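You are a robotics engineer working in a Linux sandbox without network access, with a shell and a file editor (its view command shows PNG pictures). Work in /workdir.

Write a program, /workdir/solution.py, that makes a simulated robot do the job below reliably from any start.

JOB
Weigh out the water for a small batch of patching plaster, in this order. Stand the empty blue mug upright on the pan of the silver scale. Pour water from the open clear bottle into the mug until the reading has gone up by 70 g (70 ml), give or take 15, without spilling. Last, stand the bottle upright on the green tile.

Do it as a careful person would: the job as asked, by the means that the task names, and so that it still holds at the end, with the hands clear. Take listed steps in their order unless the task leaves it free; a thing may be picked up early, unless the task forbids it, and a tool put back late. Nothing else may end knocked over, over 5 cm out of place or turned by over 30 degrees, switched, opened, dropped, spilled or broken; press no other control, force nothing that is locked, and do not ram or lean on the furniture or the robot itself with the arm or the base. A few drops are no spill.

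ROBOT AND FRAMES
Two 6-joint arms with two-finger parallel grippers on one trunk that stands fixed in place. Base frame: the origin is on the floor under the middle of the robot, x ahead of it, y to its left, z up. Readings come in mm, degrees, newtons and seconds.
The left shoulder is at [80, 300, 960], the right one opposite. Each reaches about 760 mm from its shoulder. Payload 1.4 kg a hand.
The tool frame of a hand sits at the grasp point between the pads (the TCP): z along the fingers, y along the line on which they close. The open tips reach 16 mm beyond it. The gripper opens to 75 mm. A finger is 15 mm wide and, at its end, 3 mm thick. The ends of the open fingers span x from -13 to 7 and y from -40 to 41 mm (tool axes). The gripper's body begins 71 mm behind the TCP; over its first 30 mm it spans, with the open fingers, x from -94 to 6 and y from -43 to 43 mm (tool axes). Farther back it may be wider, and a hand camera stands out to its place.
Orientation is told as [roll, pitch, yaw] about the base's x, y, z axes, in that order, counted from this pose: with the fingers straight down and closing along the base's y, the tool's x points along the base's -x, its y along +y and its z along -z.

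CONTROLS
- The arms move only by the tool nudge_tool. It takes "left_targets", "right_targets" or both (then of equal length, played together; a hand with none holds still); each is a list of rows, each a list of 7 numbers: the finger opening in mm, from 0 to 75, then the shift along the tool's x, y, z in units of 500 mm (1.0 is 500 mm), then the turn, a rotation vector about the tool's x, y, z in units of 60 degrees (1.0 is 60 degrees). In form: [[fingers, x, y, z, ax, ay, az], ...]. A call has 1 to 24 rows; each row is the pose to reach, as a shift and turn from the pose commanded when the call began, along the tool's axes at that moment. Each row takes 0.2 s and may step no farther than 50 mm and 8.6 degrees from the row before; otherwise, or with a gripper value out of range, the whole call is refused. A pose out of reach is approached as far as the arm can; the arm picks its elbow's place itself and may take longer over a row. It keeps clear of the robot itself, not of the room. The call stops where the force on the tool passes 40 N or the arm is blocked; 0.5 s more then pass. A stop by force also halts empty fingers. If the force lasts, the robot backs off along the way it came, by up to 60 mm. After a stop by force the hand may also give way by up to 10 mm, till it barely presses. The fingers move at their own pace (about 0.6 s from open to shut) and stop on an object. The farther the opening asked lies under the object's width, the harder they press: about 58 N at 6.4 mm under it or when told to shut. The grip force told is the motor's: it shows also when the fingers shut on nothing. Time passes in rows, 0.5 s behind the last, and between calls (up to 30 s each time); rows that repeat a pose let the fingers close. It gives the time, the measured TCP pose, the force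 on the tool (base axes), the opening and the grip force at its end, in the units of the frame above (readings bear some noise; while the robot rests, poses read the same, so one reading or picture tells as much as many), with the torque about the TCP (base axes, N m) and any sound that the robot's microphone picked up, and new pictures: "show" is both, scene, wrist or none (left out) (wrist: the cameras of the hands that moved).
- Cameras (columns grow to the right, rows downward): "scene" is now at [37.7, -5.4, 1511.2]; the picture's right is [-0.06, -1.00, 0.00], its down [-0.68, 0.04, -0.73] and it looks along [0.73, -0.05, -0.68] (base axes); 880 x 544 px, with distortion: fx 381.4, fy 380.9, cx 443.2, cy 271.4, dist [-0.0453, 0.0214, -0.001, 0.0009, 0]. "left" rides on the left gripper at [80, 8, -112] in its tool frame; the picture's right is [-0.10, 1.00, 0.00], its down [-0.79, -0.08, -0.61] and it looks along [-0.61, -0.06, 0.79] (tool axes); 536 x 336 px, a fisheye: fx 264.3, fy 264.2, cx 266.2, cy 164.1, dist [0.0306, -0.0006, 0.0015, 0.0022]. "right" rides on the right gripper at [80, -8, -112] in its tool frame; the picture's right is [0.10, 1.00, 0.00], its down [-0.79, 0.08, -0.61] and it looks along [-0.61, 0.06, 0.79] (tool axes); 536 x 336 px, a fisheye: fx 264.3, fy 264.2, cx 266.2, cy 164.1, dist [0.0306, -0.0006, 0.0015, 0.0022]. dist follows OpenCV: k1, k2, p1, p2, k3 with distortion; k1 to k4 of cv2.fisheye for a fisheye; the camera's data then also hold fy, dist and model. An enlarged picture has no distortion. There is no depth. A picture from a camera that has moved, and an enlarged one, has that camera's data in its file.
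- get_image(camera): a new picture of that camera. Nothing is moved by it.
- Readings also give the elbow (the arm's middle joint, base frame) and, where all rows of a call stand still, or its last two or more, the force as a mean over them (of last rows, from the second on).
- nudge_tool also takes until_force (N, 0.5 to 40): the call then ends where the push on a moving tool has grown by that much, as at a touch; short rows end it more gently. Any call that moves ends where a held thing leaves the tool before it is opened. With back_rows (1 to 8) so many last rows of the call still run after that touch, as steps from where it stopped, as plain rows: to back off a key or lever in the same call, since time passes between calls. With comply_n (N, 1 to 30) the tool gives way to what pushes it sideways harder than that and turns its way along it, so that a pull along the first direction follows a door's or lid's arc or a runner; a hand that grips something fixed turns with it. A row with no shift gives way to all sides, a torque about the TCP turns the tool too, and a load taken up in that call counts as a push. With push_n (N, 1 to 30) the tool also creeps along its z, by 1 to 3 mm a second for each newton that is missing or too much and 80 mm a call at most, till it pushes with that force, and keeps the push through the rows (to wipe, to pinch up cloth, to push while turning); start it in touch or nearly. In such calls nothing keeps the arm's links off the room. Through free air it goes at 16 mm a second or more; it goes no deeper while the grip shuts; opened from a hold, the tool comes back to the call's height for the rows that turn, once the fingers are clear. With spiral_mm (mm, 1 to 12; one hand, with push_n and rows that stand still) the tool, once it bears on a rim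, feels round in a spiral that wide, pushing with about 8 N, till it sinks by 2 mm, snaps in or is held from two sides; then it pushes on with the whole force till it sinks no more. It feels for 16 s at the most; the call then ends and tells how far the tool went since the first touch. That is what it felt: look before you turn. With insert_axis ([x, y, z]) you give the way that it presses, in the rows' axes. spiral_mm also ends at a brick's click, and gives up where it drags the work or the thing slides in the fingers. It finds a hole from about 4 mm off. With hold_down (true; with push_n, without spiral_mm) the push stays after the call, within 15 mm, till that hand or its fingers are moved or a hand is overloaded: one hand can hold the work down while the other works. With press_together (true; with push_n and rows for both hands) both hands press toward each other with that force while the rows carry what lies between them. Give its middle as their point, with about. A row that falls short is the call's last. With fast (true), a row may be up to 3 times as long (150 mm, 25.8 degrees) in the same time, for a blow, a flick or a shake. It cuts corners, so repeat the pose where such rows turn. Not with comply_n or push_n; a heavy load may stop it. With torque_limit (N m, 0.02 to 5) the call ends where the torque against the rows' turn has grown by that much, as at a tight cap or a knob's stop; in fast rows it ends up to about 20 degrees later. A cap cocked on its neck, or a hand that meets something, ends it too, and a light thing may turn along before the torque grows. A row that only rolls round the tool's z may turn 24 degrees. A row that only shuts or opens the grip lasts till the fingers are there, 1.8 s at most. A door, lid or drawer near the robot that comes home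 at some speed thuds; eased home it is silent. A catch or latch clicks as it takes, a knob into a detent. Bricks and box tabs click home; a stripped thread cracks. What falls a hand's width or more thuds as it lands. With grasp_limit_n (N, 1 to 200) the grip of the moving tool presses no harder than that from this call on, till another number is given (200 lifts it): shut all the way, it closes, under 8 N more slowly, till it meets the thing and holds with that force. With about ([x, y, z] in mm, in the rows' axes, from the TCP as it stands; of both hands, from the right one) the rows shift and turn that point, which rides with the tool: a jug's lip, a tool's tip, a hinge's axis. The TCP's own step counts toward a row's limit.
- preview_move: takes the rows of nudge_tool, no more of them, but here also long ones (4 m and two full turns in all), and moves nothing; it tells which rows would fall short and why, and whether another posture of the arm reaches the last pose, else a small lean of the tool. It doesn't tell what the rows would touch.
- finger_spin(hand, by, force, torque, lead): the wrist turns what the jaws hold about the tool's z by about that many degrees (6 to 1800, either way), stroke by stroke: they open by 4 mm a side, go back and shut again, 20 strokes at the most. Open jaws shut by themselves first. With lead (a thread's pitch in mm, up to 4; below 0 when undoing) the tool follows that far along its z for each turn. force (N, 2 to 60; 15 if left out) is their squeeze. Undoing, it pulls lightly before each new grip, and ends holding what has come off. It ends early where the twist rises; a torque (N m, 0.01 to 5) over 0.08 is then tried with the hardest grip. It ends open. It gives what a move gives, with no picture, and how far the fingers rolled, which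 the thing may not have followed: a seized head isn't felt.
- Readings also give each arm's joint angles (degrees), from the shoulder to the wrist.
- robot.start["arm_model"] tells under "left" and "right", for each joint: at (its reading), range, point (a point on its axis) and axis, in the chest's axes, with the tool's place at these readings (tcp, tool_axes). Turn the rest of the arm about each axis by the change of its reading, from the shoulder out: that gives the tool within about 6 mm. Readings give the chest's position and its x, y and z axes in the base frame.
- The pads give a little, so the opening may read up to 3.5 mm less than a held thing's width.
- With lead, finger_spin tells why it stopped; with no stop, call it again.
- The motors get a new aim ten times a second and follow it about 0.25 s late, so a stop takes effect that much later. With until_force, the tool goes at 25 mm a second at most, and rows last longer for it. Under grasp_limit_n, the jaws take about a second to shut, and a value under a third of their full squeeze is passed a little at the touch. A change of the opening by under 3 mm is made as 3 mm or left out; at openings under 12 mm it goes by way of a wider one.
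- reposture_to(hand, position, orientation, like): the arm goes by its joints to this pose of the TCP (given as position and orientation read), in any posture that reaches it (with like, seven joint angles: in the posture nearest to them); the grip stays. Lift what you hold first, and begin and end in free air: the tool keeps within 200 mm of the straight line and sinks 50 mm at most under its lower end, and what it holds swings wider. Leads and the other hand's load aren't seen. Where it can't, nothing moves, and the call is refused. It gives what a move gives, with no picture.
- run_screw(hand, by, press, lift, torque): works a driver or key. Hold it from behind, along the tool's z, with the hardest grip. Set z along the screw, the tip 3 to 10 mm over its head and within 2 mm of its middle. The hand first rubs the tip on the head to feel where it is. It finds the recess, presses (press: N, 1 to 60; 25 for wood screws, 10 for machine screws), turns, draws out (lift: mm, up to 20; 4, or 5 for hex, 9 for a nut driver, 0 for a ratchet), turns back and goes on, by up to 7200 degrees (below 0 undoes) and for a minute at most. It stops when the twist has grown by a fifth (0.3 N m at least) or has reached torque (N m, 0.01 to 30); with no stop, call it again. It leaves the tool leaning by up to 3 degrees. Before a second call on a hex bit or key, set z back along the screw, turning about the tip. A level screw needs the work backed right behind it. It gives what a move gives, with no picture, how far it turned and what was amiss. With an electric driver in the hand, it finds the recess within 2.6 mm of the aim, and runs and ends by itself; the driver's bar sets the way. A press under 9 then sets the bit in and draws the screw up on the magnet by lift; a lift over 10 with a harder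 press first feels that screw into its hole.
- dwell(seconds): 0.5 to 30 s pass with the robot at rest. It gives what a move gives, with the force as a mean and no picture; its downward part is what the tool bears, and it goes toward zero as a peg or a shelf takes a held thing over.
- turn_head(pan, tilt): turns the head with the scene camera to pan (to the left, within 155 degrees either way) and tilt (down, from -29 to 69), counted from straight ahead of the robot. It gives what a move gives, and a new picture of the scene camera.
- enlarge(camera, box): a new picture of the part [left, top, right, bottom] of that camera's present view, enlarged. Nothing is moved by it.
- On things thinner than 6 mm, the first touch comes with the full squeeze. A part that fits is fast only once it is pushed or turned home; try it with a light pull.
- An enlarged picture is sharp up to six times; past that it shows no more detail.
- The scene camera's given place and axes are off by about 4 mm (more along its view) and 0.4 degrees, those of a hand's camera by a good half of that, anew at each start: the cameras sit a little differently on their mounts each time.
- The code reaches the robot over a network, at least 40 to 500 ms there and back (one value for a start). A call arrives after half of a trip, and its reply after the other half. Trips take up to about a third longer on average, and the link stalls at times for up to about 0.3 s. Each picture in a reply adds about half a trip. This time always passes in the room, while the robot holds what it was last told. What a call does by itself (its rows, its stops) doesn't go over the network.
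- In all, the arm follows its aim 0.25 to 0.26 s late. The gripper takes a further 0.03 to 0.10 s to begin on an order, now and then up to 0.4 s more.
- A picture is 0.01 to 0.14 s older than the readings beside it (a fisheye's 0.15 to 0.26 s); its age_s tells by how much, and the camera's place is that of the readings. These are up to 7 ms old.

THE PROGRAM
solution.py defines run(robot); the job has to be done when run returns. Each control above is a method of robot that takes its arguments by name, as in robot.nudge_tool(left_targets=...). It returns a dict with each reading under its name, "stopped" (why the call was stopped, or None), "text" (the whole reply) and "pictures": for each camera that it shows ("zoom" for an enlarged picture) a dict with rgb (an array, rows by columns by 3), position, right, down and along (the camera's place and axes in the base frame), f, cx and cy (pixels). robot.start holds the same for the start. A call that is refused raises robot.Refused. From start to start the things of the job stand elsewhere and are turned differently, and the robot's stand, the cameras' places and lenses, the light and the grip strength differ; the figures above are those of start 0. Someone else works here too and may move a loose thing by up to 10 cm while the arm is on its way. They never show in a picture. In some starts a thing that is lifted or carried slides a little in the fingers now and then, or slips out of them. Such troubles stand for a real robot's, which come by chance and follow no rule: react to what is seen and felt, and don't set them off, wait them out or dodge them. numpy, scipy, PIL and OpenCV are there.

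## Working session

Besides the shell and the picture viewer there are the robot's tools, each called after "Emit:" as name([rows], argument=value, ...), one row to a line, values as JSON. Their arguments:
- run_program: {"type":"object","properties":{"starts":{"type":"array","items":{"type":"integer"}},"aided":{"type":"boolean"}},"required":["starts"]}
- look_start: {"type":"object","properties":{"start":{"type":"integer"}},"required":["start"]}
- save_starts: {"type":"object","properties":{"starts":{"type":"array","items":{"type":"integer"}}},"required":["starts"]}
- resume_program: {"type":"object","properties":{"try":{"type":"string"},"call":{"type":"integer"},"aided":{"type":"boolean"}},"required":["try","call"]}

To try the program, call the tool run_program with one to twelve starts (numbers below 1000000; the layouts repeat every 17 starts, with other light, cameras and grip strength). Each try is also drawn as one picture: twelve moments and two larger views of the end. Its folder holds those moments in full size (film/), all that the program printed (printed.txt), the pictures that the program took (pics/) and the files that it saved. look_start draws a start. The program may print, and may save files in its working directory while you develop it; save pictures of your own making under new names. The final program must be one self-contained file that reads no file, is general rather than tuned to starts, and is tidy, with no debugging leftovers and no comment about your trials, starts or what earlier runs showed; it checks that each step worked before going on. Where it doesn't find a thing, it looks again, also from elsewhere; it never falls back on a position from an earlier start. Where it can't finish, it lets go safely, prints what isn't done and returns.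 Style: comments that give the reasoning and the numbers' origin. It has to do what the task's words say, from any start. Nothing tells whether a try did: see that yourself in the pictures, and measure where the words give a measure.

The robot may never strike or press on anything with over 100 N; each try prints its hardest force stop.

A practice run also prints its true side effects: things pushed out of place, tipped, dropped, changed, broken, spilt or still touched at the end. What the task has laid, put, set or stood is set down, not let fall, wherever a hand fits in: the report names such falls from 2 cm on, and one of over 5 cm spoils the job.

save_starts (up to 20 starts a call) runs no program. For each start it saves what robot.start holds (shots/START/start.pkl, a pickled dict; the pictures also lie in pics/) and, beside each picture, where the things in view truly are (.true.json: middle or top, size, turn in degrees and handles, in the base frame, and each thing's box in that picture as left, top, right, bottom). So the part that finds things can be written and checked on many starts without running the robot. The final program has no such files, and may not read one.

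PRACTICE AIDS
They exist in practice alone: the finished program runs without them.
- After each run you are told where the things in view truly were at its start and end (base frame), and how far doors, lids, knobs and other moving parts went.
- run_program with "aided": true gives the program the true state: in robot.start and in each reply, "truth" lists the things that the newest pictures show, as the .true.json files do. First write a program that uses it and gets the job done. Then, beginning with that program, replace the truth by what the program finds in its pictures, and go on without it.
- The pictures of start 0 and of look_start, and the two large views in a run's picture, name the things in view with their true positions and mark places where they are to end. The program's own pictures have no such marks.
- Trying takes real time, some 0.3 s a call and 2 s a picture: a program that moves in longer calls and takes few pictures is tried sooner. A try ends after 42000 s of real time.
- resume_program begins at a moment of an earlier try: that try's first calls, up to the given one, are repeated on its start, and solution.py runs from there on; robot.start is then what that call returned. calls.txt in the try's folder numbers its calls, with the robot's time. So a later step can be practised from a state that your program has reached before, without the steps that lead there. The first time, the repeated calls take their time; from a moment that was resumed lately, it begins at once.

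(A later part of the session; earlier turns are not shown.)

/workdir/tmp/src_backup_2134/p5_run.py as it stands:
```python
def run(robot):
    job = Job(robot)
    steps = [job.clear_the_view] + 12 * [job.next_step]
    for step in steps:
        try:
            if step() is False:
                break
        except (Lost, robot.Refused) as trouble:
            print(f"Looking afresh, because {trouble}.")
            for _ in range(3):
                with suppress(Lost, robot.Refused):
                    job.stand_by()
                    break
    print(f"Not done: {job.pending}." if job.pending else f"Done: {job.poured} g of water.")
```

```bash
cd /workdir && cat src/p1_geom.py src/p2_vision.py
```

```text
"""Weigh out 70 g of water: mug on the scale, pour from the bottle, bottle on the tile.

The head's camera finds the things and reads the scale. The arms' readings are off by degrees,
so each hand homes in with its own camera, and uses it to see how its load lies in the fingers.
The left hand carries the mug, the right one the bottle. The job is a loop that looks at what
is still to do; whatever gets moved or slips is put down, looked for and taken anew.

Lengths are in mm and angles in degrees.
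"""
import cv2
import numpy as np
from scipy.ndimage import map_coordinates
from scipy.spatial.transform import Rotation

UP = np.array([0.0, 0.0, 1.0])
X, Y, Z = np.eye(3)

# The things' dimensions. Heights count from a thing's own foot.
WORKTOP = 895.0                     # only where searches begin: the fits measure the height
MUG_H, MUG_R, MUG_FOOT_R = 95.0, 40.0, 38.0   # it tapers from the rim to the foot
MUG_WALL_R = 38.4                   # middle of the rim, where blue meets white
BOTTLE_R, BOTTLE_H, MOUTH_R = 32.5, 192.0, 13.0
STRIPES = ((97.5, 99.5), (120.4, 127.5))      # the label's two blue rings
TILE = (151.4, 75.5, 8.0)
DISPLAY = (24.2, 60.4)              # the scale's green window, flush with the pan
SCALE_H = 18.0
PAN_FROM_DISPLAY = np.array([104.0, 0.0, 0.0])

# The bottle is held just under its label, from a little above: the hand's camera, which
# hangs below the fingers, then clears the worktop by 25 mm.
BOTTLE_GRIP_HEIGHT, BOTTLE_DIP = 90.0, 20.0


# ---------------------------------------------------------------- geometry

def norm(v):
    return float(np.linalg.norm(v))


def unit(v):
    v = np.asarray(v, float)
    return v / np.linalg.norm(v, axis=-1, keepdims=True)


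def flat(v):
    return np.asarray(v, float) * [1, 1, 0]


def level(azimuth):
    return np.array([np.cos(np.radians(azimuth)), np.sin(np.radians(azimuth)), 0.0])


def azimuth_of(v):
    return float(np.degrees(np.arctan2(v[1], v[0])))


def wrap(angle):
    return (angle + 180.0) % 360.0 - 180.0


def turn(rotvec):
    return Rotation.from_rotvec(rotvec, degrees=True).as_matrix()


def rotvec_of(R):
    return Rotation.from_matrix(R).as_rotvec(degrees=True)


def angle_between(a, b):
    return float(np.degrees(np.arctan2(norm(np.cross(a, b)), np.dot(a, b))))


def swing(a, b):
    """The smallest turn that takes direction a to direction b."""
    axis = np.cross(a, b)
    return turn(axis / (norm(axis) + 1e-12) * angle_between(a, b))


class Pose:
    """A place p and axes R (columns). pose @ other chains them, pose(v) maps points."""

    def __init__(self, p, R=np.eye(3)):
        self.p, self.R = np.array(p, float), np.array(R, float)

    def __call__(self, points):
        return self.p + np.asarray(points, float) @ self.R.T

    def __matmul__(self, other):
        return Pose(self(other.p), self.R @ other.R)

    def __add__(self, shift):
        return Pose(self.p + shift, self.R)

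    def __sub__(self, shift):
        return Pose(self.p - shift, self.R)

    def inverse(self):
        return Pose(-self.R.T @ self.p, self.R.T)

    def turned(self, R, about):
        return Pose(about + R @ (self.p - about), R @ self.R)

    @property
    def axis(self):
        return self.R[:, 2]

    @property
    def tilt(self):
        return angle_between(self.axis, UP)


def hand_axes(azimuth, dip):
    """Fingers pointing along azimuth and dip degrees below level, closing level."""
    z = level(azimuth) * np.cos(np.radians(dip)) - UP * np.sin(np.radians(dip))
    y = level(azimuth + 90)
    return np.column_stack([np.cross(y, z), y, z])


# ---------------------------------------------------------------- pictures

def white_balance(rgb):
    """Gains that undo a camera's colour cast.

    The brightest sixth of a view of the room, short of glare, is white: cabinets, walls, robot.
    """
    pixels = rgb[rgb.max(-1) < 250] + 1.0
    brightness = pixels.sum(1)
    white = np.median(pixels[brightness >= np.percentile(brightness, 84)], 0)
    return np.float32(white.mean() / white)


class Picture:
    """One picture with its lens model and the colour maps that the finders use."""

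    def __init__(self, data, gains):
        self.data = data
        self.eye = np.asarray(data["position"], float)
        self.axes = np.column_stack([data["right"], data["down"], data["along"]])
        self.rgb = cv2.GaussianBlur(data["rgb"] * gains, (0, 0), 0.6)

    def project(self, points):
        data = self.data
        x, y, z = np.moveaxis((np.asarray(points, float) - self.eye) @ self.axes, -1, 0)
        if data.get("model") == "fisheye":
            r = np.hypot(x, y) + 1e-9
            t = np.arctan2(r, z)
            s = t * np.polyval([*data["dist"][::-1], 1.0], t * t) / r
            x, y = x * s, y * s
        else:
            z = np.maximum(z, 1.0)
            x, y = x / z, y / z
            if "dist" in data:
                k1, k2, p1, p2, k3 = data["dist"]
                r2 = x * x + y * y
                s = 1 + k1 * r2 + k2 * r2 ** 2 + k3 * r2 ** 3
                x, y = (x * s + 2 * p1 * x * y + p2 * (r2 + 2 * x * x),
                        y * s + p1 * (r2 + 2 * y * y) + 2 * p2 * x * y)
        return np.stack([data["cx"] + data["f"] * x,
                         data["cy"] + data.get("fy", data["f"]) * y], -1)

    def contains(self, pixels, margin=2):
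        size = np.array(self.rgb.shape[1::-1])
        return np.all((pixels >= margin) & (pixels <= size - 1 - margin), -1)

    def pixels_per_mm(self, point):
        return self.data["f"] / norm(point - self.eye)

    def blue(self):
        """(how blue, whatever the brightness; a linear contrast that places edges truly).

        Mug and stripes give 0.5 to 0.7, the handle 0.3, and wood, white and teal 0 or less.
        The contrast counts darkness too: glaze mirrors the room at its outline, yet stays dark.
        """
        r, g, b = np.moveaxis(self.rgb, -1, 0)
        return np.minimum((b - r) / (b + r + 8), 2 * (b - g) / (b + g + 8)), b - 2 * r

    def green(self):
        """The same pair for green: the tile gives 0.2, the display 0.08, grey 0, wood less."""
        r, g, b = np.moveaxis(self.rgb, -1, 0)
        return np.log((g + 4) / (np.maximum(r, 0.9 * b) + 4)), g - r


def lookup(image, pixels, outside=0.0, order=1):
    return map_coordinates(image, [pixels[..., 1], pixels[..., 0]], order=order, cval=outside)


def arc(eye, radius, height, towards, count=25, far=False):
    """Edge points of a ring's near side as (place, tangent, way into the colour).

    towards is that way as (outward, upward). With far, they are those of its far side.
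    """
    half = np.arccos(min(radius / norm(flat(eye)), 1.0))
    a = np.linspace(-0.93, 0.93, count)
    a = np.arctan2(eye[1], eye[0]) + (np.pi + a * (np.pi - half) if far else a * half)
    out = np.column_stack([np.cos(a), np.sin(a), 0 * a])
    return np.hstack([radius * out + height * UP, np.cross(UP, out),
                      towards[0] * out + towards[1] * UP])


def flanks(eye, radius, heights):
    """Edge points of a cylinder's two outlines."""
    half = np.degrees(np.arccos(min(radius / norm(flat(eye)), 1.0)))
    outs = [level(azimuth_of(eye) + side * half) for side in (-1, 1)]
    return np.array([[*(radius * out + h * UP), *UP, *-out] for out in outs for h in heights])


def on_wall(radius, angles, heights):
    """Points of a cylinder as (towards the eye, sideways, up)."""
    return [[*(radius * level(a))[:2], h] for a in angles for h in heights]


# What each kind of thing tells the finders:
#   colour, least     its colour map, and the least purity that still counts as that colour
#   middle, size      the point to look at, in its own frame, and the radius to enlarge round it
#   spin              a fit's slack about its z: next to none where that turn doesn't show
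#   edges(eye)        the edges of its colour, as seen from eye
#   inside, outside   points that must and mustn't be blue, for the coarse search
# and, if it is carried, the hands:
#   kg, squeeze       its weight, and the grip's limit in N
#   gripped           the range of openings at which it is in the fingers
#   released          the opening that lets it go
#   play              how it can shift between the pads: mm along x, y, z, degrees about x, y

class Mug:
    """Blue outside, white inside; the pose is that of the middle of its foot."""
    name = "mug"
    colour, least, middle, size, spin = Picture.blue, 0.2, 70 * UP, 105.0, 0.01
    kg, squeeze = 0.3, 200              # stoneware, held by its wall: it needs the full grip
    gripped, released, play = (1.2, 16), 40, (15, 5, 15, 6, 10)
    inside = on_wall(MUG_R - 1, (-62, -45, -20, 20, 45, 62), (30, 50, 70, 88))
    outside = ([[0, s * (MUG_R + 7), h] for s in (-1, 1) for h in (40, 60, 85)]
               + on_wall(MUG_R, (-50, -25, 0, 25, 50), (MUG_H + 8,)))

    @staticmethod
    def edges(eye):
        parts = [flanks(eye, np.interp(h, (10, 90), (MUG_FOOT_R, MUG_R)), [h])
                 for h in np.linspace(10, 90, 20)]
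        parts += [arc(eye, MUG_FOOT_R - 1, 1.5, (-0.3, 1), 12),
                  arc(eye, MUG_WALL_R, MUG_H, (1, -0.5) if eye[2] > MUG_H + 30 else (0, -1), 30)]
        if eye[2] > MUG_H + 60:
            parts.append(arc(eye, MUG_WALL_R, MUG_H, (1, 0), 10, far=True))
        return np.vstack(parts)


class Bottle:
    """The clear plastic hardly shows, so the bottle is known by its label's blue rings."""
    name = "bottle"
    colour, least, middle, size, spin = Picture.blue, 0.15, 112 * UP, 100.0, 0.01
    kg, squeeze = 0.2, 20               # thin plastic, partly filled: a third of the full grip
    gripped, released, play = (15, 68), 75, (4, 3, 20, 3, 6)    # from its neck to its body
    inside = on_wall(BOTTLE_R, np.linspace(-66, 66, 11), (124,))
    outside = (on_wall(BOTTLE_R, np.linspace(-50, 50, 5), (111, 135))
               + [[0, s * (BOTTLE_R + 7), 124] for s in (-1, 1)] * 2)

    @staticmethod
    def edges(eye):
        rings = [arc(eye, BOTTLE_R, h, (0, way))
                 for stripe in STRIPES for h, way in zip(stripe, (1, -1))]
        return np.vstack(rings + [flanks(eye, BOTTLE_R, np.linspace(121.5, 126.5, 6))])


class DentedBottle(Bottle):
    """The bottle between the pads, which press on it along y and dent it by a few mm."""

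    @staticmethod
    def edges(eye):
        rows = Bottle.edges(eye)
        dent = 0.06 * np.exp(-((rows[:, 2] - BOTTLE_GRIP_HEIGHT) / 40) ** 2)
        rows[:, :2] *= 1 + np.outer(dent, (0.5, -1))
        return rows


def rectangle(length, width):
    """Edge points of a level rectangle, coloured within."""
    rows = []
    for along, across, a, b in ((X, Y, length, width), (Y, X, width, length)):
        for side in (-1, 1):
            rows += [[*(t * a * along + side * b / 2 * across), *along, *(-side * across)]
                     for t in np.linspace(-0.45, 0.45, 20)]
    return np.array(rows)


class Tile:
    """The pose is that of the middle of its top."""
    name = "tile"
    colour, least, middle, size, spin = Picture.green, 0.0, 0 * UP, 110.0, 10.0

    @staticmethod
    def edges(eye):
        # The glaze runs half way down the sides, which shows where they face the eye.
        rows = rectangle(*TILE[:2])
        rows[np.einsum("ij,ij->i", eye - rows[:, :3], rows[:, 6:]) < 0, 2] -= TILE[2] / 2
        return rows


class Display:
    """The pose is that of the window's middle, with x pointing to the pan."""
    name = "scale"
    colour, least, middle, size, spin = Picture.green, -0.08, 0 * UP, 55.0, 10.0

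    @staticmethod
    def edges(eye):
        return rectangle(*DISPLAY)


def search(picture, thing, guess, shifts):
    """Score a round thing at guess + each shift: blue where it should be, and only there."""
    blue = np.clip(thing.colour(picture)[0] / (1.6 * thing.least + 0.05), 0, 1)
    feet = guess.p + shifts
    sideways = unit(np.cross(guess.axis, picture.eye - feet))
    frames = np.stack([np.cross(sideways, guess.axis), sideways,
                       np.broadcast_to(guess.axis, feet.shape)], 1)

    def share(points):
        pixels = picture.project(feet[:, None] + np.array(points) @ frames)
        in_view = np.maximum(picture.contains(pixels, 0).sum(1), 0.6 * len(points))
        return lookup(blue, pixels, order=0).sum(1) / in_view

    return share(thing.inside) - 1.5 * share(thing.outside)


def find_edges(picture, maps, thing, pose, span):
    """For each model edge point in view, the colour's edge within span mm across it."""
    purity, contrast = maps
    rows = thing.edges(pose.inverse()(picture.eye))
    at, along, into = (picture.project(pose(rows[:, :3] + 0.2 * way))
                       for way in (0, rows[:, 3:6], rows[:, 6:]))
    normal = unit((along - at) @ [[0, 1], [-1, 0]] + 1e-9)
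    normal *= np.sign(np.sum(normal * (into - at), 1))[:, None]
    seen = picture.contains(at)
    rows, at, normal = rows[seen], at[seen], normal[seen]
    scale = picture.pixels_per_mm(pose(thing.middle))
    reach = max(2.5, span * scale)
    steps = np.arange(-reach, reach + 0.01, 0.25)

    def profile(image, offset):
        pixels = at[:, None] + (steps + offset)[:, None] * normal[:, None]
        return np.nan_to_num(lookup(image, pixels, np.nan), nan=-999.0)

    behind, ahead = profile(contrast, -1.0), profile(contrast, 1.0)
    pure = np.max([profile(purity, depth) for depth in (1.0, 2.5, 2 * scale, 4.5 * scale)], 0)
    rise = np.where((behind > -999) & (pure > thing.least), ahead - behind, 0)
    best = np.argmax(rise * (1 - 0.5 * (steps / reach) ** 2), 1)
    strength = rise[np.arange(len(best)), best]
    good = strength > max(4.0, 0.15 * np.percentile(strength, 80) if len(best) else 0)
    return rows[good, :3], (at + steps[best, None] * normal)[good], normal[good], len(best)


def refine(picture, thing, start, slack):
    """Fit the thing's edges to the picture. Returns (pose, share of its edges that match).

    slack is how far the pose may plausibly lie from start: mm along and degrees about its axes.
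    Edges of handles, fingers and shadows are outliers, which Tukey's weights drop.
    """
    maps = thing.colour(picture)
    scale = picture.pixels_per_mm(start(thing.middle))
    slack = np.array([*slack, thing.spin], float)

    def pose_of(q):
        return start @ (Pose(q[:3]).turned(turn(q[3:]), q[:3] + thing.middle))

    q = np.zeros(6)
    for span in (8, 8, 6, 4, 3, 2, 1.5):
        points, pixels, normals, count = find_edges(picture, maps, thing, pose_of(q), span)
        if len(points) < 12:
            return start, 0.0

        def misfit(q):
            return np.sum((picture.project(pose_of(q)(points)) - pixels) * normals, 1)

        for shrink in (1.2, 0.8, 0.6):
            limit = max(1.5, shrink * span * scale)
            error = misfit(q)
            slope = np.column_stack([(misfit(q + 0.05 * e) - error) / 0.05 for e in np.eye(6)])
            weight = np.clip(1 - (error / limit) ** 2, 0, 1) ** 2 / (0.7 * limit) ** 2
            q = q - np.linalg.solve(slope.T @ (weight[:, None] * slope) + np.diag(slack ** -2),
                                    slope.T @ (weight * error) + q / slack ** 2)
    matched = np.sum(np.abs(misfit(q)) < max(1.0, 0.6 * scale))
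    return pose_of(q), matched / max(count, 50)


def grid(step, *half_widths):
    axes = [np.arange(-(h // step), h // step + 1) * step for h in half_widths]
    return np.stack(np.meshgrid(*axes, indexing="ij"), -1).reshape(-1, 3)


def peaks(scores, shifts, count, apart):
    """The best few shifts, no two of them closer than apart."""
    scores, found = scores.copy(), []
    while len(found) < count and scores.max() > 0.15:
        found.append(shifts[np.argmax(scores)])
        scores[np.linalg.norm(shifts - found[-1], axis=1) < apart] = -1
    return found


def best_fit(picture, thing, starts, slack):
    return max((refine(picture, thing, start, slack) for start in starts), key=lambda fit: fit[1])


def locate(picture, thing, guess, reach, slack):
    """A round thing within reach (x, y, z) of guess: a coarse search, then the edge fit."""
    shifts = grid(3, *reach)
    found = peaks(search(picture, thing, guess, shifts), shifts, 3, 10)
    pose, share = best_fit(picture, thing, [guess, *(guess + shift for shift in found)], slack)
    # The distance is what a fit gets wrong most easily, so nearer and farther are tried too.
    away = np.sign(reach) * unit(pose(thing.middle) - picture.eye)
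    starts = [Pose(pose(thing.middle) + step * away, guess.R) @ Pose(-thing.middle)
              for step in (-12, 12)]
    return max((pose, share), best_fit(picture, thing, starts, slack), key=lambda fit: fit[1])


def top_view(picture, image, pose, half_x, half_y, step):
    """The image as seen from straight above the plane of pose: x upward, y to the left."""
    xs, ys = (np.arange(half, -half - 1e-6, -step) for half in (half_x, half_y))
    x, y = np.meshgrid(xs, ys, indexing="ij")
    return lookup(image, picture.project(pose(np.stack([x, y, 0 * x], -1))), np.nan)


def green_rectangles(picture, size, centre, reach, step):
    """Poses of green patches of about this size near centre, best first, x along size[0]."""
    view = top_view(picture, picture.green()[0], Pose(centre), reach[0], reach[1], step)
    view = np.nan_to_num(view, nan=-1.0)
    found = []
    # Light and neighbours differ from place to place, so several thresholds are tried.
    for threshold in np.arange(-0.08, 0.2, 0.03):
        mask = cv2.morphologyEx(np.uint8(view > threshold), cv2.MORPH_OPEN, np.ones((2, 2)))
        for contour in cv2.findContours(mask, cv2.RETR_LIST, cv2.CHAIN_APPROX_SIMPLE)[0]:
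            corners = np.array(reach[:2]) - step * cv2.boxPoints(cv2.minAreaRect(contour))[:, ::-1]
            sides = sorted((corners[1] - corners[0], corners[2] - corners[1]), key=norm,
                           reverse=size[0] > size[1])
            lengths = np.array([norm(side) + step for side in sides])
            area = cv2.contourArea(cv2.convexHull(contour)) * step ** 2
            misfit = np.abs(np.log(lengths / size[:2])).sum() + 1 - area / np.prod(lengths)
            if misfit < 0.9:
                heading = (azimuth_of(sides[0]) + 90) % 180 - 90    # away from the robot
                found.append((misfit, Pose(centre + [*corners.mean(0), 0], turn(UP * heading))))
    poses = []
    for _, pose in sorted(found, key=lambda item: item[0]):
        if all(norm(pose.p - other.p) > 25 for other in poses):
            poses.append(pose)
    return poses


def glyphs_in(picture, display):
    """The display's characters from left to right, each as a small patch of ink from 0 to 1."""
    view = top_view(picture, picture.rgb[..., 1], display,
                    DISPLAY[0] / 2 - 0.8, DISPLAY[1] / 2 - 1.2, 0.25)
    if np.isnan(view).any():
        return []
    paper = cv2.blur(cv2.dilate(view, np.ones((25, 25))), (25, 25))   # follows shadows
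    ink = 1 - view / np.maximum(paper, 1)
    ink = np.clip(ink / max(np.percentile(ink, 97), 0.2), 0, 1)
    stats = cv2.connectedComponentsWithStats(np.uint8(ink > 0.55))[2][1:]
    patches = []
    for x, y, w, h, area in sorted(stats.tolist()):
        if area > 120:                  # 7.5 mm2: half of what the digit 1 covers
            own = np.zeros((h, max(w, round(0.7 * h))), np.float32)
            left = (own.shape[1] - w) // 2
            own[:, left:left + w] = ink[y:y + h, x:x + w]
            patches.append(cv2.resize(own, (7, 10), interpolation=cv2.INTER_AREA))
    return patches


# The display's bold sans-serif characters: ink from 0 to 9 in ten rows of seven.
GLYPHS = {
    "0": "0378730288588359403956920286782028678202866820286594038528857820488840",
    "1": "0378400588950063594000059400005940000594000059400005940044797437888885",
    "2": "1488851498689457303960000495000388200488300498300397200079766647888886",
    "3": "1478741487688456203860001485004785100478720000386661028768757851588851",
    "4": "0004861002897100677710384771175177147217717755885777888700017710001761",
    "5": "5888884695443268300007856630799898445214860000277651038679758842688741",
    "6": "0378851288679459402327823310798898279514957820286693038638857840378741",
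    "7": "7888886555569700005930003861001782000496000178300029810004961000485000",
    "8": "1588851597469569303965951495169896148746848820287882028769636861588851",
    "9": "1689830696588288104958810396784169648988960243485341059459769711588620",
    "g": "1587475486368668202867710286681028658515862788686012128648525841588851",
}


def grams_in(picture, display):
    """The scale's reading, or None unless it is clearly some digits and a g."""
    text = ""
    for patch in glyphs_in(picture, display):
        likeness, character = max((np.corrcoef(patch.ravel(), [int(v) for v in ink])[0, 1], name)
                                  for name, ink in GLYPHS.items())
        text += character if likeness > 0.8 else "?"    # unlike characters reach 0.75
    return int(text[:-1]) if text[:-1].isdigit() and text[-1] == "g" else None
```

```bash
cd /workdir && cat src/p3_robot.py src/p5_run.py
```

```text
# ---------------------------------------------------------------- the robot

class Lost(Exception):
    """A thing isn't where it was seen, or has left the fingers; the step starts anew."""


class Link:
    """The robot's controls, with the newest value of every reading."""

    def __init__(self, robot):
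        self.robot = robot
        self.readings = dict(robot.start)

    def call(self, control, **arguments):
        reply = getattr(self.robot, control)(**arguments)
        self.readings.update(reply)
        return reply


class Camera:
    """The head's camera, or the one that rides on arm."""

    def __init__(self, link, name, arm=None):
        self.link, self.name, self.arm = link, name, arm
        self.gains = white_balance(link.robot.start["pictures"][name]["rgb"])
        self.remember(link.robot.start)

    def remember(self, reply):
        self.last = Picture(reply["pictures"][self.name], self.gains)
        self.hand = self.arm.pose if self.arm else None
        return self.last

    def wide(self):
        return self.remember(self.link.call("get_image", camera=self.name))

    def point(self, pan, tilt):
        return self.remember(self.link.call("turn_head", pan=pan, tilt=tilt))

    def zoom(self, point, radius):
        """An enlargement round a point; the whole picture if that lies out of view."""
        if self.arm:
            point = (self.hand @ self.arm.pose.inverse())(point)
        centre, half = self.last.project(point), radius * self.last.pixels_per_mm(point)
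        size = np.array(self.last.rgb.shape[1::-1]) - 1
        low, high = np.clip(centre - half, 0, size), np.clip(centre + half, 0, size)
        if not self.last.contains(centre):
            return self.wide()
        box = [int(v) for v in (*low, *high)]
        reply = self.link.call("enlarge", camera=self.name, box=box)
        return Picture(reply["pictures"]["zoom"], self.gains)


def between(a, b, step, degrees):
    """Poses on the straight way from a to b, eased at both ends, in steps of at most that."""
    rotvec = rotvec_of(b.R @ a.R.T)
    count = max(1, int(np.ceil(1.3 * max(norm(b.p - a.p) / step, norm(rotvec) / degrees))))
    t = np.arange(1, count + 1) / count
    return [Pose(a.p + s * (b.p - a.p), turn(s * rotvec) @ a.R)
            for s in 0.4 * t + 0.6 * t * t * (3 - 2 * t)]


class Arm:
    """One arm. All its poses are as it reads them, which is also how its camera sees things.

    Its joints are soft, so the pose commanded (aim) and the pose read differ by sag and
    friction. Each move keeps the present difference, and repeating a move removes the rest.
    """
    WRIST_STIFFNESS = 5.0           # N m/rad: 300 g in the level hand bend it by some 6 degrees
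    LONGEST = 508.0                 # shoulder to wrist pitch joint; the links add up to 516

    def __init__(self, link, side):
        self.link, self.side = link, side
        self.outward = 1 if side == "left" else -1
        self.opening = 75.0
        self.aim = self.pose
        self.load = None
        self.camera = Camera(link, side, self)
        model = link.readings["arm_model"][side]
        points = np.array(model["point"])
        self.pitch_joint = np.array(model["tool_axes"]) @ (points[4] - model["tcp"])
        self.shoulder_offset = norm(flat(points[1] - points[0]))
        self.base = np.r_[points[0, :2], points[1, 2]] + link.readings["chest position"]

    @property
    def pose(self):
        angles = self.link.readings[self.side + "_orientation"]
        R = Rotation.from_euler("xyz", angles, degrees=True).as_matrix() @ np.diag([-1, 1, -1])
        return Pose(self.link.readings[self.side + "_position"], R)

    @property
    def width(self):
        return self.link.readings[self.side + "_width"]

    def bearing(self, point):
        return azimuth_of(point - self.base)

    def wrist(self, pose):
        """Place and axis of the wrist's pitch joint, 74 mm behind its yaw joint."""
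        yaw_joint = pose(self.pitch_joint + 74 * Z)
        axis = level(self.bearing(yaw_joint) + 90)
        return yaw_joint - 74 * unit(pose.axis - (pose.axis @ axis) * axis), axis

    def stretch(self, pose):
        """How far the wrist would be from the shoulder with the hand at pose."""
        joint, axis = self.wrist(pose)
        return norm(joint - self.base - self.shoulder_offset * np.cross(axis, UP))

    def within_reach(self, pose):
        while self.stretch(pose) > self.LONGEST:
            pose = pose - level(self.bearing(pose.p))
        return pose

    def flattened(self, pose, pivot):
        """The pose with the fingers up to 10 degrees nearer level, if that brings it in reach."""
        lift = turn(-level(self.bearing(pivot) + 90))
        for _ in range(10):
            if self.stretch(pose) > self.LONGEST - 3:
                pose = pose.turned(lift, pivot)
        return pose

    def command(self, aims, **options):
        """Play these commanded poses. Raises Lost if the robot broke off."""
        for first in range(0, len(aims), 24):
            part = aims[first:first + 24]
            steps = [self.aim.inverse() @ aim for aim in part]
            rows = [[self.opening, *(s.p / 500).tolist(), *(rotvec_of(s.R) / 60).tolist()]
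                    for s in steps]
            reply = self.link.call("nudge_tool", **{self.side + "_targets": rows}, **options)
            self.aim = part[-1]
            if reply["stopped"]:
                self.aim = self.pose
                raise Lost(f"the {self.side} arm stopped: {reply['stopped']}")

    def follow(self, poses):
        """Go through the poses, a row each; more where a row's 50 mm or 8.6 degrees won't do."""
        now = self.pose
        shift, twist = self.aim.p - now.p, self.aim.R @ now.R.T
        aims = [Pose(pose.p + shift, twist @ pose.R) for pose in map(self.within_reach, poses)]
        legs = zip([self.aim, *aims], aims)
        self.command([row for a, b in legs for row in between(a, b, 48, 8.3)])

    def move(self, *targets, step=30.0, degrees=6.0):
        """Go straight from target to target, by step mm in each 0.2 s."""
        stops = [self.pose, *targets]
        self.follow([pose for a, b in zip(stops, targets) for pose in between(a, b, step, degrees)])

    def near(self, target, mm, degrees):
        now = self.pose
        return norm(now.p - target.p) < mm and norm(rotvec_of(now.R @ target.R.T)) < degrees

    def settle(self, target, mm=2.0, step=15.0):
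        target = self.within_reach(target)
        for _ in range(4):
            if self.near(target, mm, 0.5 * mm):
                break
            self.move(target, step=step)

    def fingers(self, opening, **options):
        """Five rows at rest give the jaws the second that they need."""
        self.opening = float(opening)
        self.command([self.aim] * 5, **options)

    def bear(self, kg):
        """Tense the wrist for this much more load, so that the hand doesn't droop under it."""
        joint, axis = self.wrist(self.pose)
        torque = 9.81e-3 * kg * norm(flat(self.pose.p - joint))
        lift = turn(-axis * np.degrees(torque / self.WRIST_STIFFNESS))
        self.command(between(self.aim, self.aim.turned(lift, joint), 8, 2))

    def parked(self):
        """Drawn in and swung outward, where it hides nothing from the head."""
        bearing = 45 * self.outward
        return Pose(self.base + 300 * level(bearing) + 160 * UP, hand_axes(bearing, 35))



def run(robot):
    job = Job(robot)
    for step in [job.clear_the_view] + ROUNDS * [job.next_step] + 3 * [job.stand_by]:
        try:
            step()
        except (Lost, robot.Refused) as trouble:
            print(f"Looking afresh, because {trouble}.")
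        if job.over:
            break
    print(f"Not done: {job.pending}." if job.pending else f"Done: {job.poured} g of water.")
```

```bash
cd /workdir && cat src/p4_job.py
```

```text
# ---------------------------------------------------------------- the job

WANTED_G, ALLOWED_G = 70, 15
ROUNDS = 14                         # the job takes three; the rest are for fresh attempts
STREAM_G = 2                        # what the falling stream's push adds to the reading

# Slack for the fits: mm along x, y, z, then degrees about x, y. The head camera's axes are good
# to half a degree; those of a hand's camera only to the degrees by which the arm's readings err.
STANDING = (40, 40, 8, 0.4, 0.4)
FIRST_LOOK = (30, 30, 30, 5, 5)
NEXT_LOOK = (15, 15, 15, 1.5, 1.5)
GOOD_FIT = 0.4                      # share of edges; false fits stay well under this

# The hand with its jaws on the bottle (tool frame): the outer edges of the body, of the fingers'
# roots, which are 27 mm thick, and of their tips; then the camera. And rings round the bottle.
HAND_POINTS = np.array(
    [[x, side * y, z]
     for end, y, z in ((-94, 45, -101), (-94, 56, -67), (-65, 56, -43), (-13, 33, 16))
     for x in np.linspace(end, 6, 6) for side in (-1, 1)]
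    + [[x, y, z] for x in (70, 105) for y in (-25, 10) for z in (-100, -140)], float)
BOTTLE_POINTS = np.array([r * level(a) + h * UP for a in range(0, 360, 20) for r, h in (
    (BOTTLE_R, 0), (BOTTLE_R, 45), (BOTTLE_R, 90), (BOTTLE_R, 112), (BOTTLE_R, 135), (23, 157),
    (MOUTH_R, 178), (MOUTH_R, BOTTLE_H))])

DRY_TILT = 54.0                     # only a bottle filled to its shoulder would run at this tilt
LAST_TILT = 108.0                   # the bottle runs empty, and the wrist's roll nears its end


def upright(pose, azimuth):
    """A frame at a round thing's foot: z along its axis, x towards azimuth."""
    return Pose(pose.p, swing(UP, pose.axis) @ turn(UP * azimuth))


def along_fingers(hold):
    """The same pose of a round thing in the tool frame, with its x towards the fingertips."""
    x = unit(Z - hold.axis[2] * hold.axis)
    return Pose(hold.p, np.column_stack([x, np.cross(hold.axis, x), hold.axis]))


class Load:
    """What a hand holds. It was taken from home, which the head had placed at seen_by_head.

    Their difference, misread, turns other places that the head sees into the arm's readings.
    """

    def __init__(self, arm, thing, home, seen_by_head):
        self.arm, self.thing, self.home = arm, thing, home
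        self.hold = along_fingers(arm.pose.inverse() @ home)        # in the tool frame
        self.taken = self.hold
        self.misread = home.p - seen_by_head.p

    @property
    def slipped(self):
        """Has it moved by clearly more than the pads' give and the fits' scatter explain?"""
        middle = self.thing.middle
        return (norm(self.hold(middle) - self.taken(middle)) > 16
                or angle_between(self.hold.axis, self.taken.axis) > 2 * self.thing.play[4])

    def stand(self, foot):
        """A truly upright frame at foot, in line with the arm, as the arm would read it."""
        bearing = self.arm.bearing(foot)
        up = turn(UP * (bearing - self.arm.bearing(self.home.p))) @ self.home.axis
        return upright(Pose(foot, swing(UP, up)), bearing)

    def hand_for(self, foot):
        return self.arm.flattened(self.stand(foot) @ self.hold.inverse(), foot)


class Job:
    def __init__(self, robot):
        self.link = Link(robot)
        self.head = Camera(self.link, "scene")
        self.left, self.right = Arm(self.link, "left"), Arm(self.link, "right")
        self.worktop = WORKTOP
        self.display = self.mug = self.tile = None      # as the head sees them
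        self.empty = None           # the scale's reading with the empty mug
        self.poured, self.drained = 0, False
        self.pending, self.over = "the mug isn't on the scale", False

    # ------------------------------------------------------------ finding things

    @property
    def pan(self):
        return self.display(PAN_FROM_DISPLAY)

    def foot_height(self, thing):
        return self.worktop + {Display: SCALE_H, Tile: TILE[2]}.get(thing, 0.0)

    def inspect(self, thing, guess):
        """The head's close look at a thing that stands near guess; None if it isn't there."""
        picture = self.head.zoom(guess(thing.middle), thing.size)
        if thing in (Mug, Bottle):
            pose, share = locate(picture, thing, guess, (30, 30, 0), STANDING)
        else:
            size = TILE if thing is Tile else DISPLAY
            reach = [thing.size] * 2
            starts = [guess] + green_rectangles(picture, size, guess.p, reach, thing.size / 110)
            pose, share = best_fit(picture, thing, starts[:3], STANDING)
        return pose if share > GOOD_FIT else None

    def candidates(self, picture, thing):
        centre = np.array([560.0, 0.0, self.foot_height(thing)])
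        reach = (330, 660, 0)           # all of the worktop that the arms can reach
        if thing in (Tile, Display):
            return green_rectangles(picture, TILE if thing is Tile else DISPLAY, centre, reach, 2)
        shifts = grid(4, *reach)
        scores = search(picture, thing, Pose(centre), shifts)
        return [Pose(centre + shift) for shift in peaks(scores, shifts, 4, 50)]

    def spot(self, picture, thing):
        poses = (self.inspect(thing, guess) for guess in self.candidates(picture, thing)[:4])
        return next(filter(None, poses), None)

    def find(self, thing, known=None):
        """Look where it was known to be; else search the worktop, from several directions."""
        pose = known and self.inspect(thing, known)
        for pan, tilt in ((0, 48), (25, 45), (-25, 45), (0, 58)):
            pose = pose or self.spot(self.head.point(pan, tilt), thing)
        if not pose:
            raise Lost(f"the {thing.name} isn't to be seen standing on the worktop")
        return pose

    def keep_track(self, thing, known):
        """The same with an arm over it: a thing that shows nowhere else is still under that."""
        return self.inspect(thing, known) or self.spot(self.head.wide(), thing) or known

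    def look(self, arm, thing, guess, first=False):
        """The thing as the hand's camera sees it, which is how it lies to the fingers.

        The head's and the hand's views differ by up to 15 mm across and 40 mm in height, and
        one look from the next by a few mm. Any more, and someone has moved the thing.
        """
        slack, rise, jump = (FIRST_LOOK, 48, 24) if first else (NEXT_LOOK, 15, 14)
        enough = GOOD_FIT if first else 0.7 * GOOD_FIT      # close up, the hand shades the thing
        picture = arm.camera.zoom(guess(thing.middle), (1.0 if first else 0.8) * thing.size)
        pose, share = locate(picture, thing, guess, (42, 42, rise), slack)
        if share < enough or norm(flat(pose(thing.middle) - guess(thing.middle))) > jump:
            raise Lost(f"the {thing.name} isn't where it was seen")
        return pose, picture

    def weigh(self):
        """The scale's reading once it is steady."""
        before = None
        for _ in range(8):
            grams = grams_in(self.head.zoom(self.display.p, Display.size), self.display)
            if None not in (grams, before) and abs(grams - before) <= 1:
                return grams
            before = grams
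            self.link.call("dwell", seconds=0.7)
        raise Lost("the scale shows no steady reading")

    # ------------------------------------------------------------ taking and setting down

    def approach(self, arm, thing, pose, azimuth, stations):
        """Go through the stations (hand pose in the thing's frame, tolerance), looking at each."""
        for station, tolerance in stations:
            for _ in range(4):
                arm.settle(upright(pose, azimuth) @ station, 0.8 * tolerance)
                pose, _ = self.look(arm, thing, pose)
                if arm.near(upright(pose, azimuth) @ station, tolerance, tolerance):
                    break
            else:
                if not arm.near(upright(pose, azimuth) @ station, 2 * tolerance, 2 * tolerance):
                    raise Lost(f"the {arm.side} hand can't get to the {thing.name}")
        return pose

    def lift(self, load):
        arm = load.arm
        arm.fingers(0, grasp_limit_n=load.thing.squeeze)
        if not self.grips(load):
            raise Lost(f"the fingers missed the {load.thing.name}")
        arm.load = load
        arm.bear(load.thing.kg)
        arm.move(arm.pose + 30 * UP, step=10)
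        self.insist_on_hold(load)

    @staticmethod
    def grips(load):
        narrowest, widest = load.thing.gripped
        return narrowest < load.arm.width < widest

    def check_hold(self, load):
        """See how the load lies in the fingers now, for it may have slid; gives its pose."""
        hand, thing = load.arm.pose, load.thing
        if not self.grips(load):
            raise Lost(f"the {thing.name} has left the fingers")
        guess = hand @ load.hold
        picture = load.arm.camera.zoom(guess(thing.middle), 0.75 * thing.size)
        pose, share = refine(picture, thing, guess, thing.play)
        if share < 0.55:
            # Things slide downward, the bottle as far as to its neck.
            slid = locate(load.arm.camera.wide(), thing, guess - 36 * UP, (30, 30, 60), thing.play)
            if slid[1] > share + 0.15:
                pose, share = slid
        if share > GOOD_FIT:
            load.hold = along_fingers(hand.inverse() @ pose)
        return hand @ load.hold

    def insist_on_hold(self, load):
        self.check_hold(load)
        if load.slipped:
            raise Lost(f"the {load.thing.name} has slid in the fingers")

    def place(self, load, whither):
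        """Stand the load on the point that whither() gives, as the arm reads it, and let go.

        It travels level, 30 mm over that point or at its present height: 18 mm for the
        scale's edge would be the least, and a short fall does least harm if it slips.
        """
        arm, gap = load.arm, 18
        for _ in range(4):
            target, foot = whither(), self.check_hold(load).p
            if norm(flat(foot - target)) < 15:
                break
            height = max(foot[2], target[2] + 30) * UP
            arm.move(load.hand_for(flat(foot) + height), load.hand_for(flat(target) + height),
                     step=20)
        for _ in range(3):
            arm.settle(load.hand_for(target + gap * UP), 2.5)
            error = self.check_hold(load).p - (target + gap * UP)
            if norm(error) < 5:
                break
        self.set_down(load, gap + error[2])
        self.withdraw(arm)

    @staticmethod
    def set_down(load, gap):
        """Lower the load by about gap, until the hand no longer follows, and let go of it.

        Friction hides so light a touch in the force, but the soft wrist shows it in the height.
        """
        arm = load.arm
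        expected, short = arm.pose.p[2] - gap, 0
        for _ in range(int(gap / 4) + 14):
            before = arm.pose.p[2]
            arm.command([arm.aim - 2 * UP, arm.aim - 4 * UP])
            short = short + 1 if before - arm.pose.p[2] < 1.6 else 0
            if short >= (2 if arm.pose.p[2] < expected + 8 else 5):
                break
        arm.bear(-0.7 * load.thing.kg)
        arm.fingers(load.thing.released)
        arm.load = None

    def withdraw(self, arm):
        """Take the empty hand away from what it was at, and park it."""
        if arm.near(arm.parked(), 30, 10):
            return
        back = -level(arm.bearing(arm.pose.p))
        # The left hand has a finger inside the mug, the right one has both round the bottle.
        clear = arm.pose + (50 * UP if arm is self.left else 55 * back + 25 * UP)
        arm.move(clear, step=12)
        rise = max(self.worktop + 200 - clear.p[2], 0)
        room = np.clip(norm(flat(clear.p - arm.base)) - 300, 0, 110)
        arm.move(clear + rise * UP + room * back, arm.parked())

    def stand_by(self):
        """Stand what a hand still holds where it was taken from, and park both hands."""
        for arm, opening in ((self.left, Mug.released), (self.right, Bottle.released)):
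            if arm.load and self.grips(arm.load):
                home = arm.load.home.p
                self.place(arm.load, lambda: home)
            elif arm.opening == 0:
                arm.fingers(opening)
            arm.load = None
            self.withdraw(arm)

    def clear_the_view(self):
        """The hands may start lower than the worktop's things, so they rise before they swing."""
        for arm in (self.left, self.right):
            now = arm.pose
            raised = Pose([*now.p[:2], max(now.p[2], self.worktop + 130)],
                          turn(-20 * level(arm.bearing(now.p) + 90)) @ now.R)
            arm.move(raised, arm.parked(), step=40, degrees=7.5)

    # ------------------------------------------------------------ the mug

    @staticmethod
    def pinch(dip, side):
        """The hand's pose on the mug's left (1) or right (-1) wall, one finger inside.

        The mug is wider than the jaws open. A flat finger can't go deep: it would meet the rim.
        """
        tip_depth = min(28.0, 42 * np.tan(np.radians(dip)))
        axes = hand_axes(0, dip)
        return Pose([-2, side * (MUG_WALL_R - 1), MUG_H - tip_depth - (axes @ [7, 0, 16])[2]], axes)

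    @staticmethod
    def side_without_handle(picture, mug):
        frame = upright(mug, azimuth_of(mug.p - picture.eye))
        blue = np.float32(picture.blue()[0] > 0.15)
        left, right = (lookup(blue, picture.project(frame(
            [[0, side * y, z] for y in range(46, 78, 2) for z in range(25, 86, 4)]))).mean()
            for side in (1, -1))
        return -1 if left > right + 0.03 else 1

    def pick_mug(self):
        arm = self.left
        # The steepest hand that reaches both places, with 12 degrees to spare for sag and swing.
        for dip in range(40, 15, -5):
            if all(arm.stretch(upright(Pose(foot + 30 * UP), arm.bearing(foot))
                               @ self.pinch(dip + 12, 1)) < arm.LONGEST - 8
                   for foot in (self.mug.p, self.pan)):
                break
        lookout = (upright(self.mug, arm.bearing(self.mug.p))
                   @ Pose([-115, 0, MUG_H + 30], hand_axes(0, max(dip, 30))))
        arm.opening = 54.0
        arm.move(lookout + 60 * UP, lookout)
        mug, picture = self.look(arm, Mug, self.mug, first=True)
        pinch = self.pinch(dip, self.side_without_handle(picture, mug))
        mug = self.approach(arm, Mug, mug, arm.bearing(mug.p),
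                            [(pinch + [-25, 0, 40], 4), (pinch, 2.5)])
        self.lift(Load(arm, Mug, mug, self.mug))

    def place_mug(self):
        def pan():
            self.display = self.keep_track(Display, self.display)
            # The right hand can pour up to 725 mm from its shoulder; near that, every mm helps.
            way = flat(self.right.base - self.pan)
            return self.pan + np.clip(norm(way) - 690, 0, 12) * unit(way) + self.left.load.misread

        self.place(self.left.load, pan)

    def mug_is_on_pan(self):
        """The pan is 140 mm wide, so the mug's foot is wholly on it up to 30 mm off its middle."""
        self.display = self.find(Display, self.display)
        self.worktop = self.display.p[2] - SCALE_H
        self.mug = self.find(Mug, Pose(self.pan))
        return norm(flat(self.mug.p - self.pan)) < 30

    # ------------------------------------------------------------ the bottle

    def pick_bottle(self, bottle):
        arm = self.right
        grip = Pose([3, 0, BOTTLE_GRIP_HEIGHT], hand_axes(0, BOTTLE_DIP))
        azimuth = arm.bearing(bottle.p)
        back = np.clip(norm(flat(bottle.p - arm.base)) - 240, 70, 150)
        lookout = upright(bottle, azimuth) @ (grip + [-back, 0, 35])
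        arm.opening = 75.0
        arm.move(lookout + 50 * UP, lookout)
        seen, _ = self.look(arm, Bottle, bottle, first=True)
        seen = self.approach(arm, Bottle, seen, arm.bearing(seen.p),
                             [(grip + [-70, 0, 5], 3), (grip + [-35, 0, 0], 2.5), (grip, 3)])
        self.lift(Load(arm, DentedBottle, seen, bottle))

    def pouring_pose(self, mug, tilt):
        """The hand's pose with the bottle tilted to the left and its lip over the mug.

        The lip stays 12 mm short of the middle, since the stream falls ahead of it. It is as
        low as lets bottle and gripper pass 12 mm over the rim and the handle (88 mm round).
        """
        bottle = Pose(np.zeros(3), turn(-X * tilt))
        hand = bottle @ self.right.load.hold.inverse()
        lip = bottle(BOTTLE_H * UP + MOUTH_R * Y)
        shift = -np.interp(tilt, (0, DRY_TILT), (100, 12)) * Y - lip
        points = np.vstack([bottle(BOTTLE_POINTS), hand(HAND_POINTS)]) + shift
        outside = np.maximum(np.linalg.norm(flat(points), axis=1) - 88, 0)
        lowest = np.maximum(MUG_H + 12 - 2.5 * outside, 45)
        return (upright(mug, self.right.bearing(mug.p))
                @ (hand + shift + np.max(lowest - points[:, 2]) * UP))

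    def tilt_to(self, mug, tilt, extra=0.0):
        """Roll along the pouring path, 15 degrees a second; extra is added clearance."""
        now = angle_between((self.right.pose @ self.right.load.hold).axis, mug.axis)
        tilts = np.linspace(now, tilt, int(abs(tilt - now) / 3) + 2)[1:]
        start = self.right.pose.p - self.pouring_pose(mug, now).p
        self.right.follow([self.pouring_pose(mug, t) + (1 - s) * start + s * extra * UP
                           for t, s in zip(tilts, np.linspace(0, 1, len(tilts) + 1)[1:])])

    def watch(self):
        """Grams poured so far, from one picture that also shows that the mug has stayed put."""
        picture = self.head.zoom((self.display.p + self.mug(MUG_H * UP)) / 2, 95)
        mug, share = refine(picture, Mug, self.mug, STANDING)
        if share < 0.25 or norm(flat(mug.p - self.mug.p)) > 10:
            raise Lost("the mug isn't where it stood")
        grams = grams_in(picture, self.display)
        return None if grams is None else grams - self.empty

    def trickle(self, mug, tilt):
        """Tilt on by degrees until the amount is reached or the reading is in doubt.

        A lying bottle has some 90 cm2 of surface, so a degree more frees up to 20 g, which
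        run out over two or three seconds.
        """
        arm = self.right
        poured, then, stalled = self.poured, self.link.readings["time_s"], 0
        while stalled < 4:
            target = self.pouring_pose(mug, tilt)
            arm.move(target)
            if norm(flat(arm.pose.p - target.p)) > MUG_R - 15:      # the wall, and half a stream
                raise Lost("the bottle's lip isn't over the mug")
            before, poured = poured, self.watch()
            if poured is None:                      # the digits blur as they change
                poured = self.watch()
            if poured is None or poured < before - 10:
                break
            period = self.link.readings["time_s"] - then
            rate, then = max(poured - before, 0) / period, then + period
            # Half a period to the next reading, and the link's delay, which lengthens the period.
            if poured + rate * (period - 0.5) >= WANTED_G + STREAM_G:
                break
            if rate < 3:
                self.insist_on_hold(arm.load)
            step = np.clip((WANTED_G - poured - 2.5 * rate) / 25, 0.4 if rate < 2 else 0, 1)
            tilt = min(tilt + (2 if tilt < 74 and rate < 1 else step * (rate < 8)), LAST_TILT)
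            stalled = stalled + 1 if tilt == LAST_TILT and rate < 0.5 else 0
        self.drained = stalled > 0
        return tilt

    def pour(self):
        arm, load = self.right, self.right.load
        self.display = self.keep_track(Display, self.display)
        self.mug = self.keep_track(Mug, self.mug)
        if norm(flat(self.mug.p - self.pan)) > 35:
            raise Lost("the mug is no longer on the pan")
        mug = load.stand(self.mug.p + load.misread)
        arm.move(arm.pose + 30 * UP, step=15)
        self.insist_on_hold(load)
        arm.move(self.pouring_pose(mug, 0) + 15 * UP, step=20)
        self.insist_on_hold(load)
        try:
            # From here on the hand's camera sees the mug, and so tells where the lip really is.
            self.tilt_to(mug, DRY_TILT, 15)
            mug, _ = self.look(arm, Mug, mug, first=True)
            self.insist_on_hold(load)
            arm.settle(self.pouring_pose(mug, DRY_TILT), 4)
            mug, _ = self.look(arm, Mug, mug)
            tilt = DRY_TILT
            for _ in range(5):
                tilt = self.trickle(mug, tilt)
                tilt = max(tilt - 8, DRY_TILT)
                self.tilt_to(mug, tilt, 6)
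                self.poured = self.weigh() - self.empty
                if self.poured > WANTED_G - 8 or self.poured < -10 or self.drained:
                    break
        finally:
            if self.grips(load):
                self.tilt_to(mug, DRY_TILT)         # the last drops still fall into the mug
                self.tilt_to(mug, 0, 15)

    def place_bottle(self):
        def tile():
            self.tile = self.keep_track(Tile, self.tile)
            return self.tile.p + self.right.load.misread

        self.place(self.right.load, tile)

    def bottle_is_on_tile(self, bottle):
        """Its standing ring, 28 mm in radius, has to be wholly on the tile."""
        offset = self.tile.inverse()(bottle.p)
        return abs(offset[0]) < TILE[0] / 2 - 32 and abs(offset[1]) < TILE[1] / 2 - 29

    # ------------------------------------------------------------ the whole

    def next_step(self):
        """See what is still to do, with both hands empty and parked, and do it."""
        self.stand_by()
        self.pending = "the mug isn't on the scale"
        if not self.mug_is_on_pan():
            self.pick_mug()
            self.place_mug()
            return
        self.pending = "the water isn't weighed out"
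        grams = self.weigh()
        self.empty = grams if self.empty is None else self.empty
        self.poured = grams - self.empty
        self.tile = self.find(Tile, self.tile)
        wanting = self.poured < WANTED_G - ALLOWED_G + 3 and not self.drained
        if not wanting:
            self.pending = "the bottle isn't on the tile"
        bottle = self.find(Bottle, Pose(self.tile.p))
        if self.bottle_is_on_tile(bottle) and not wanting:
            right = abs(self.poured - WANTED_G) <= ALLOWED_G
            self.pending = None if right else f"the mug holds {self.poured} g of water"
            self.over = True
            return
        self.pick_bottle(bottle)
        if wanting:
            self.pour()
        self.place_bottle()
```

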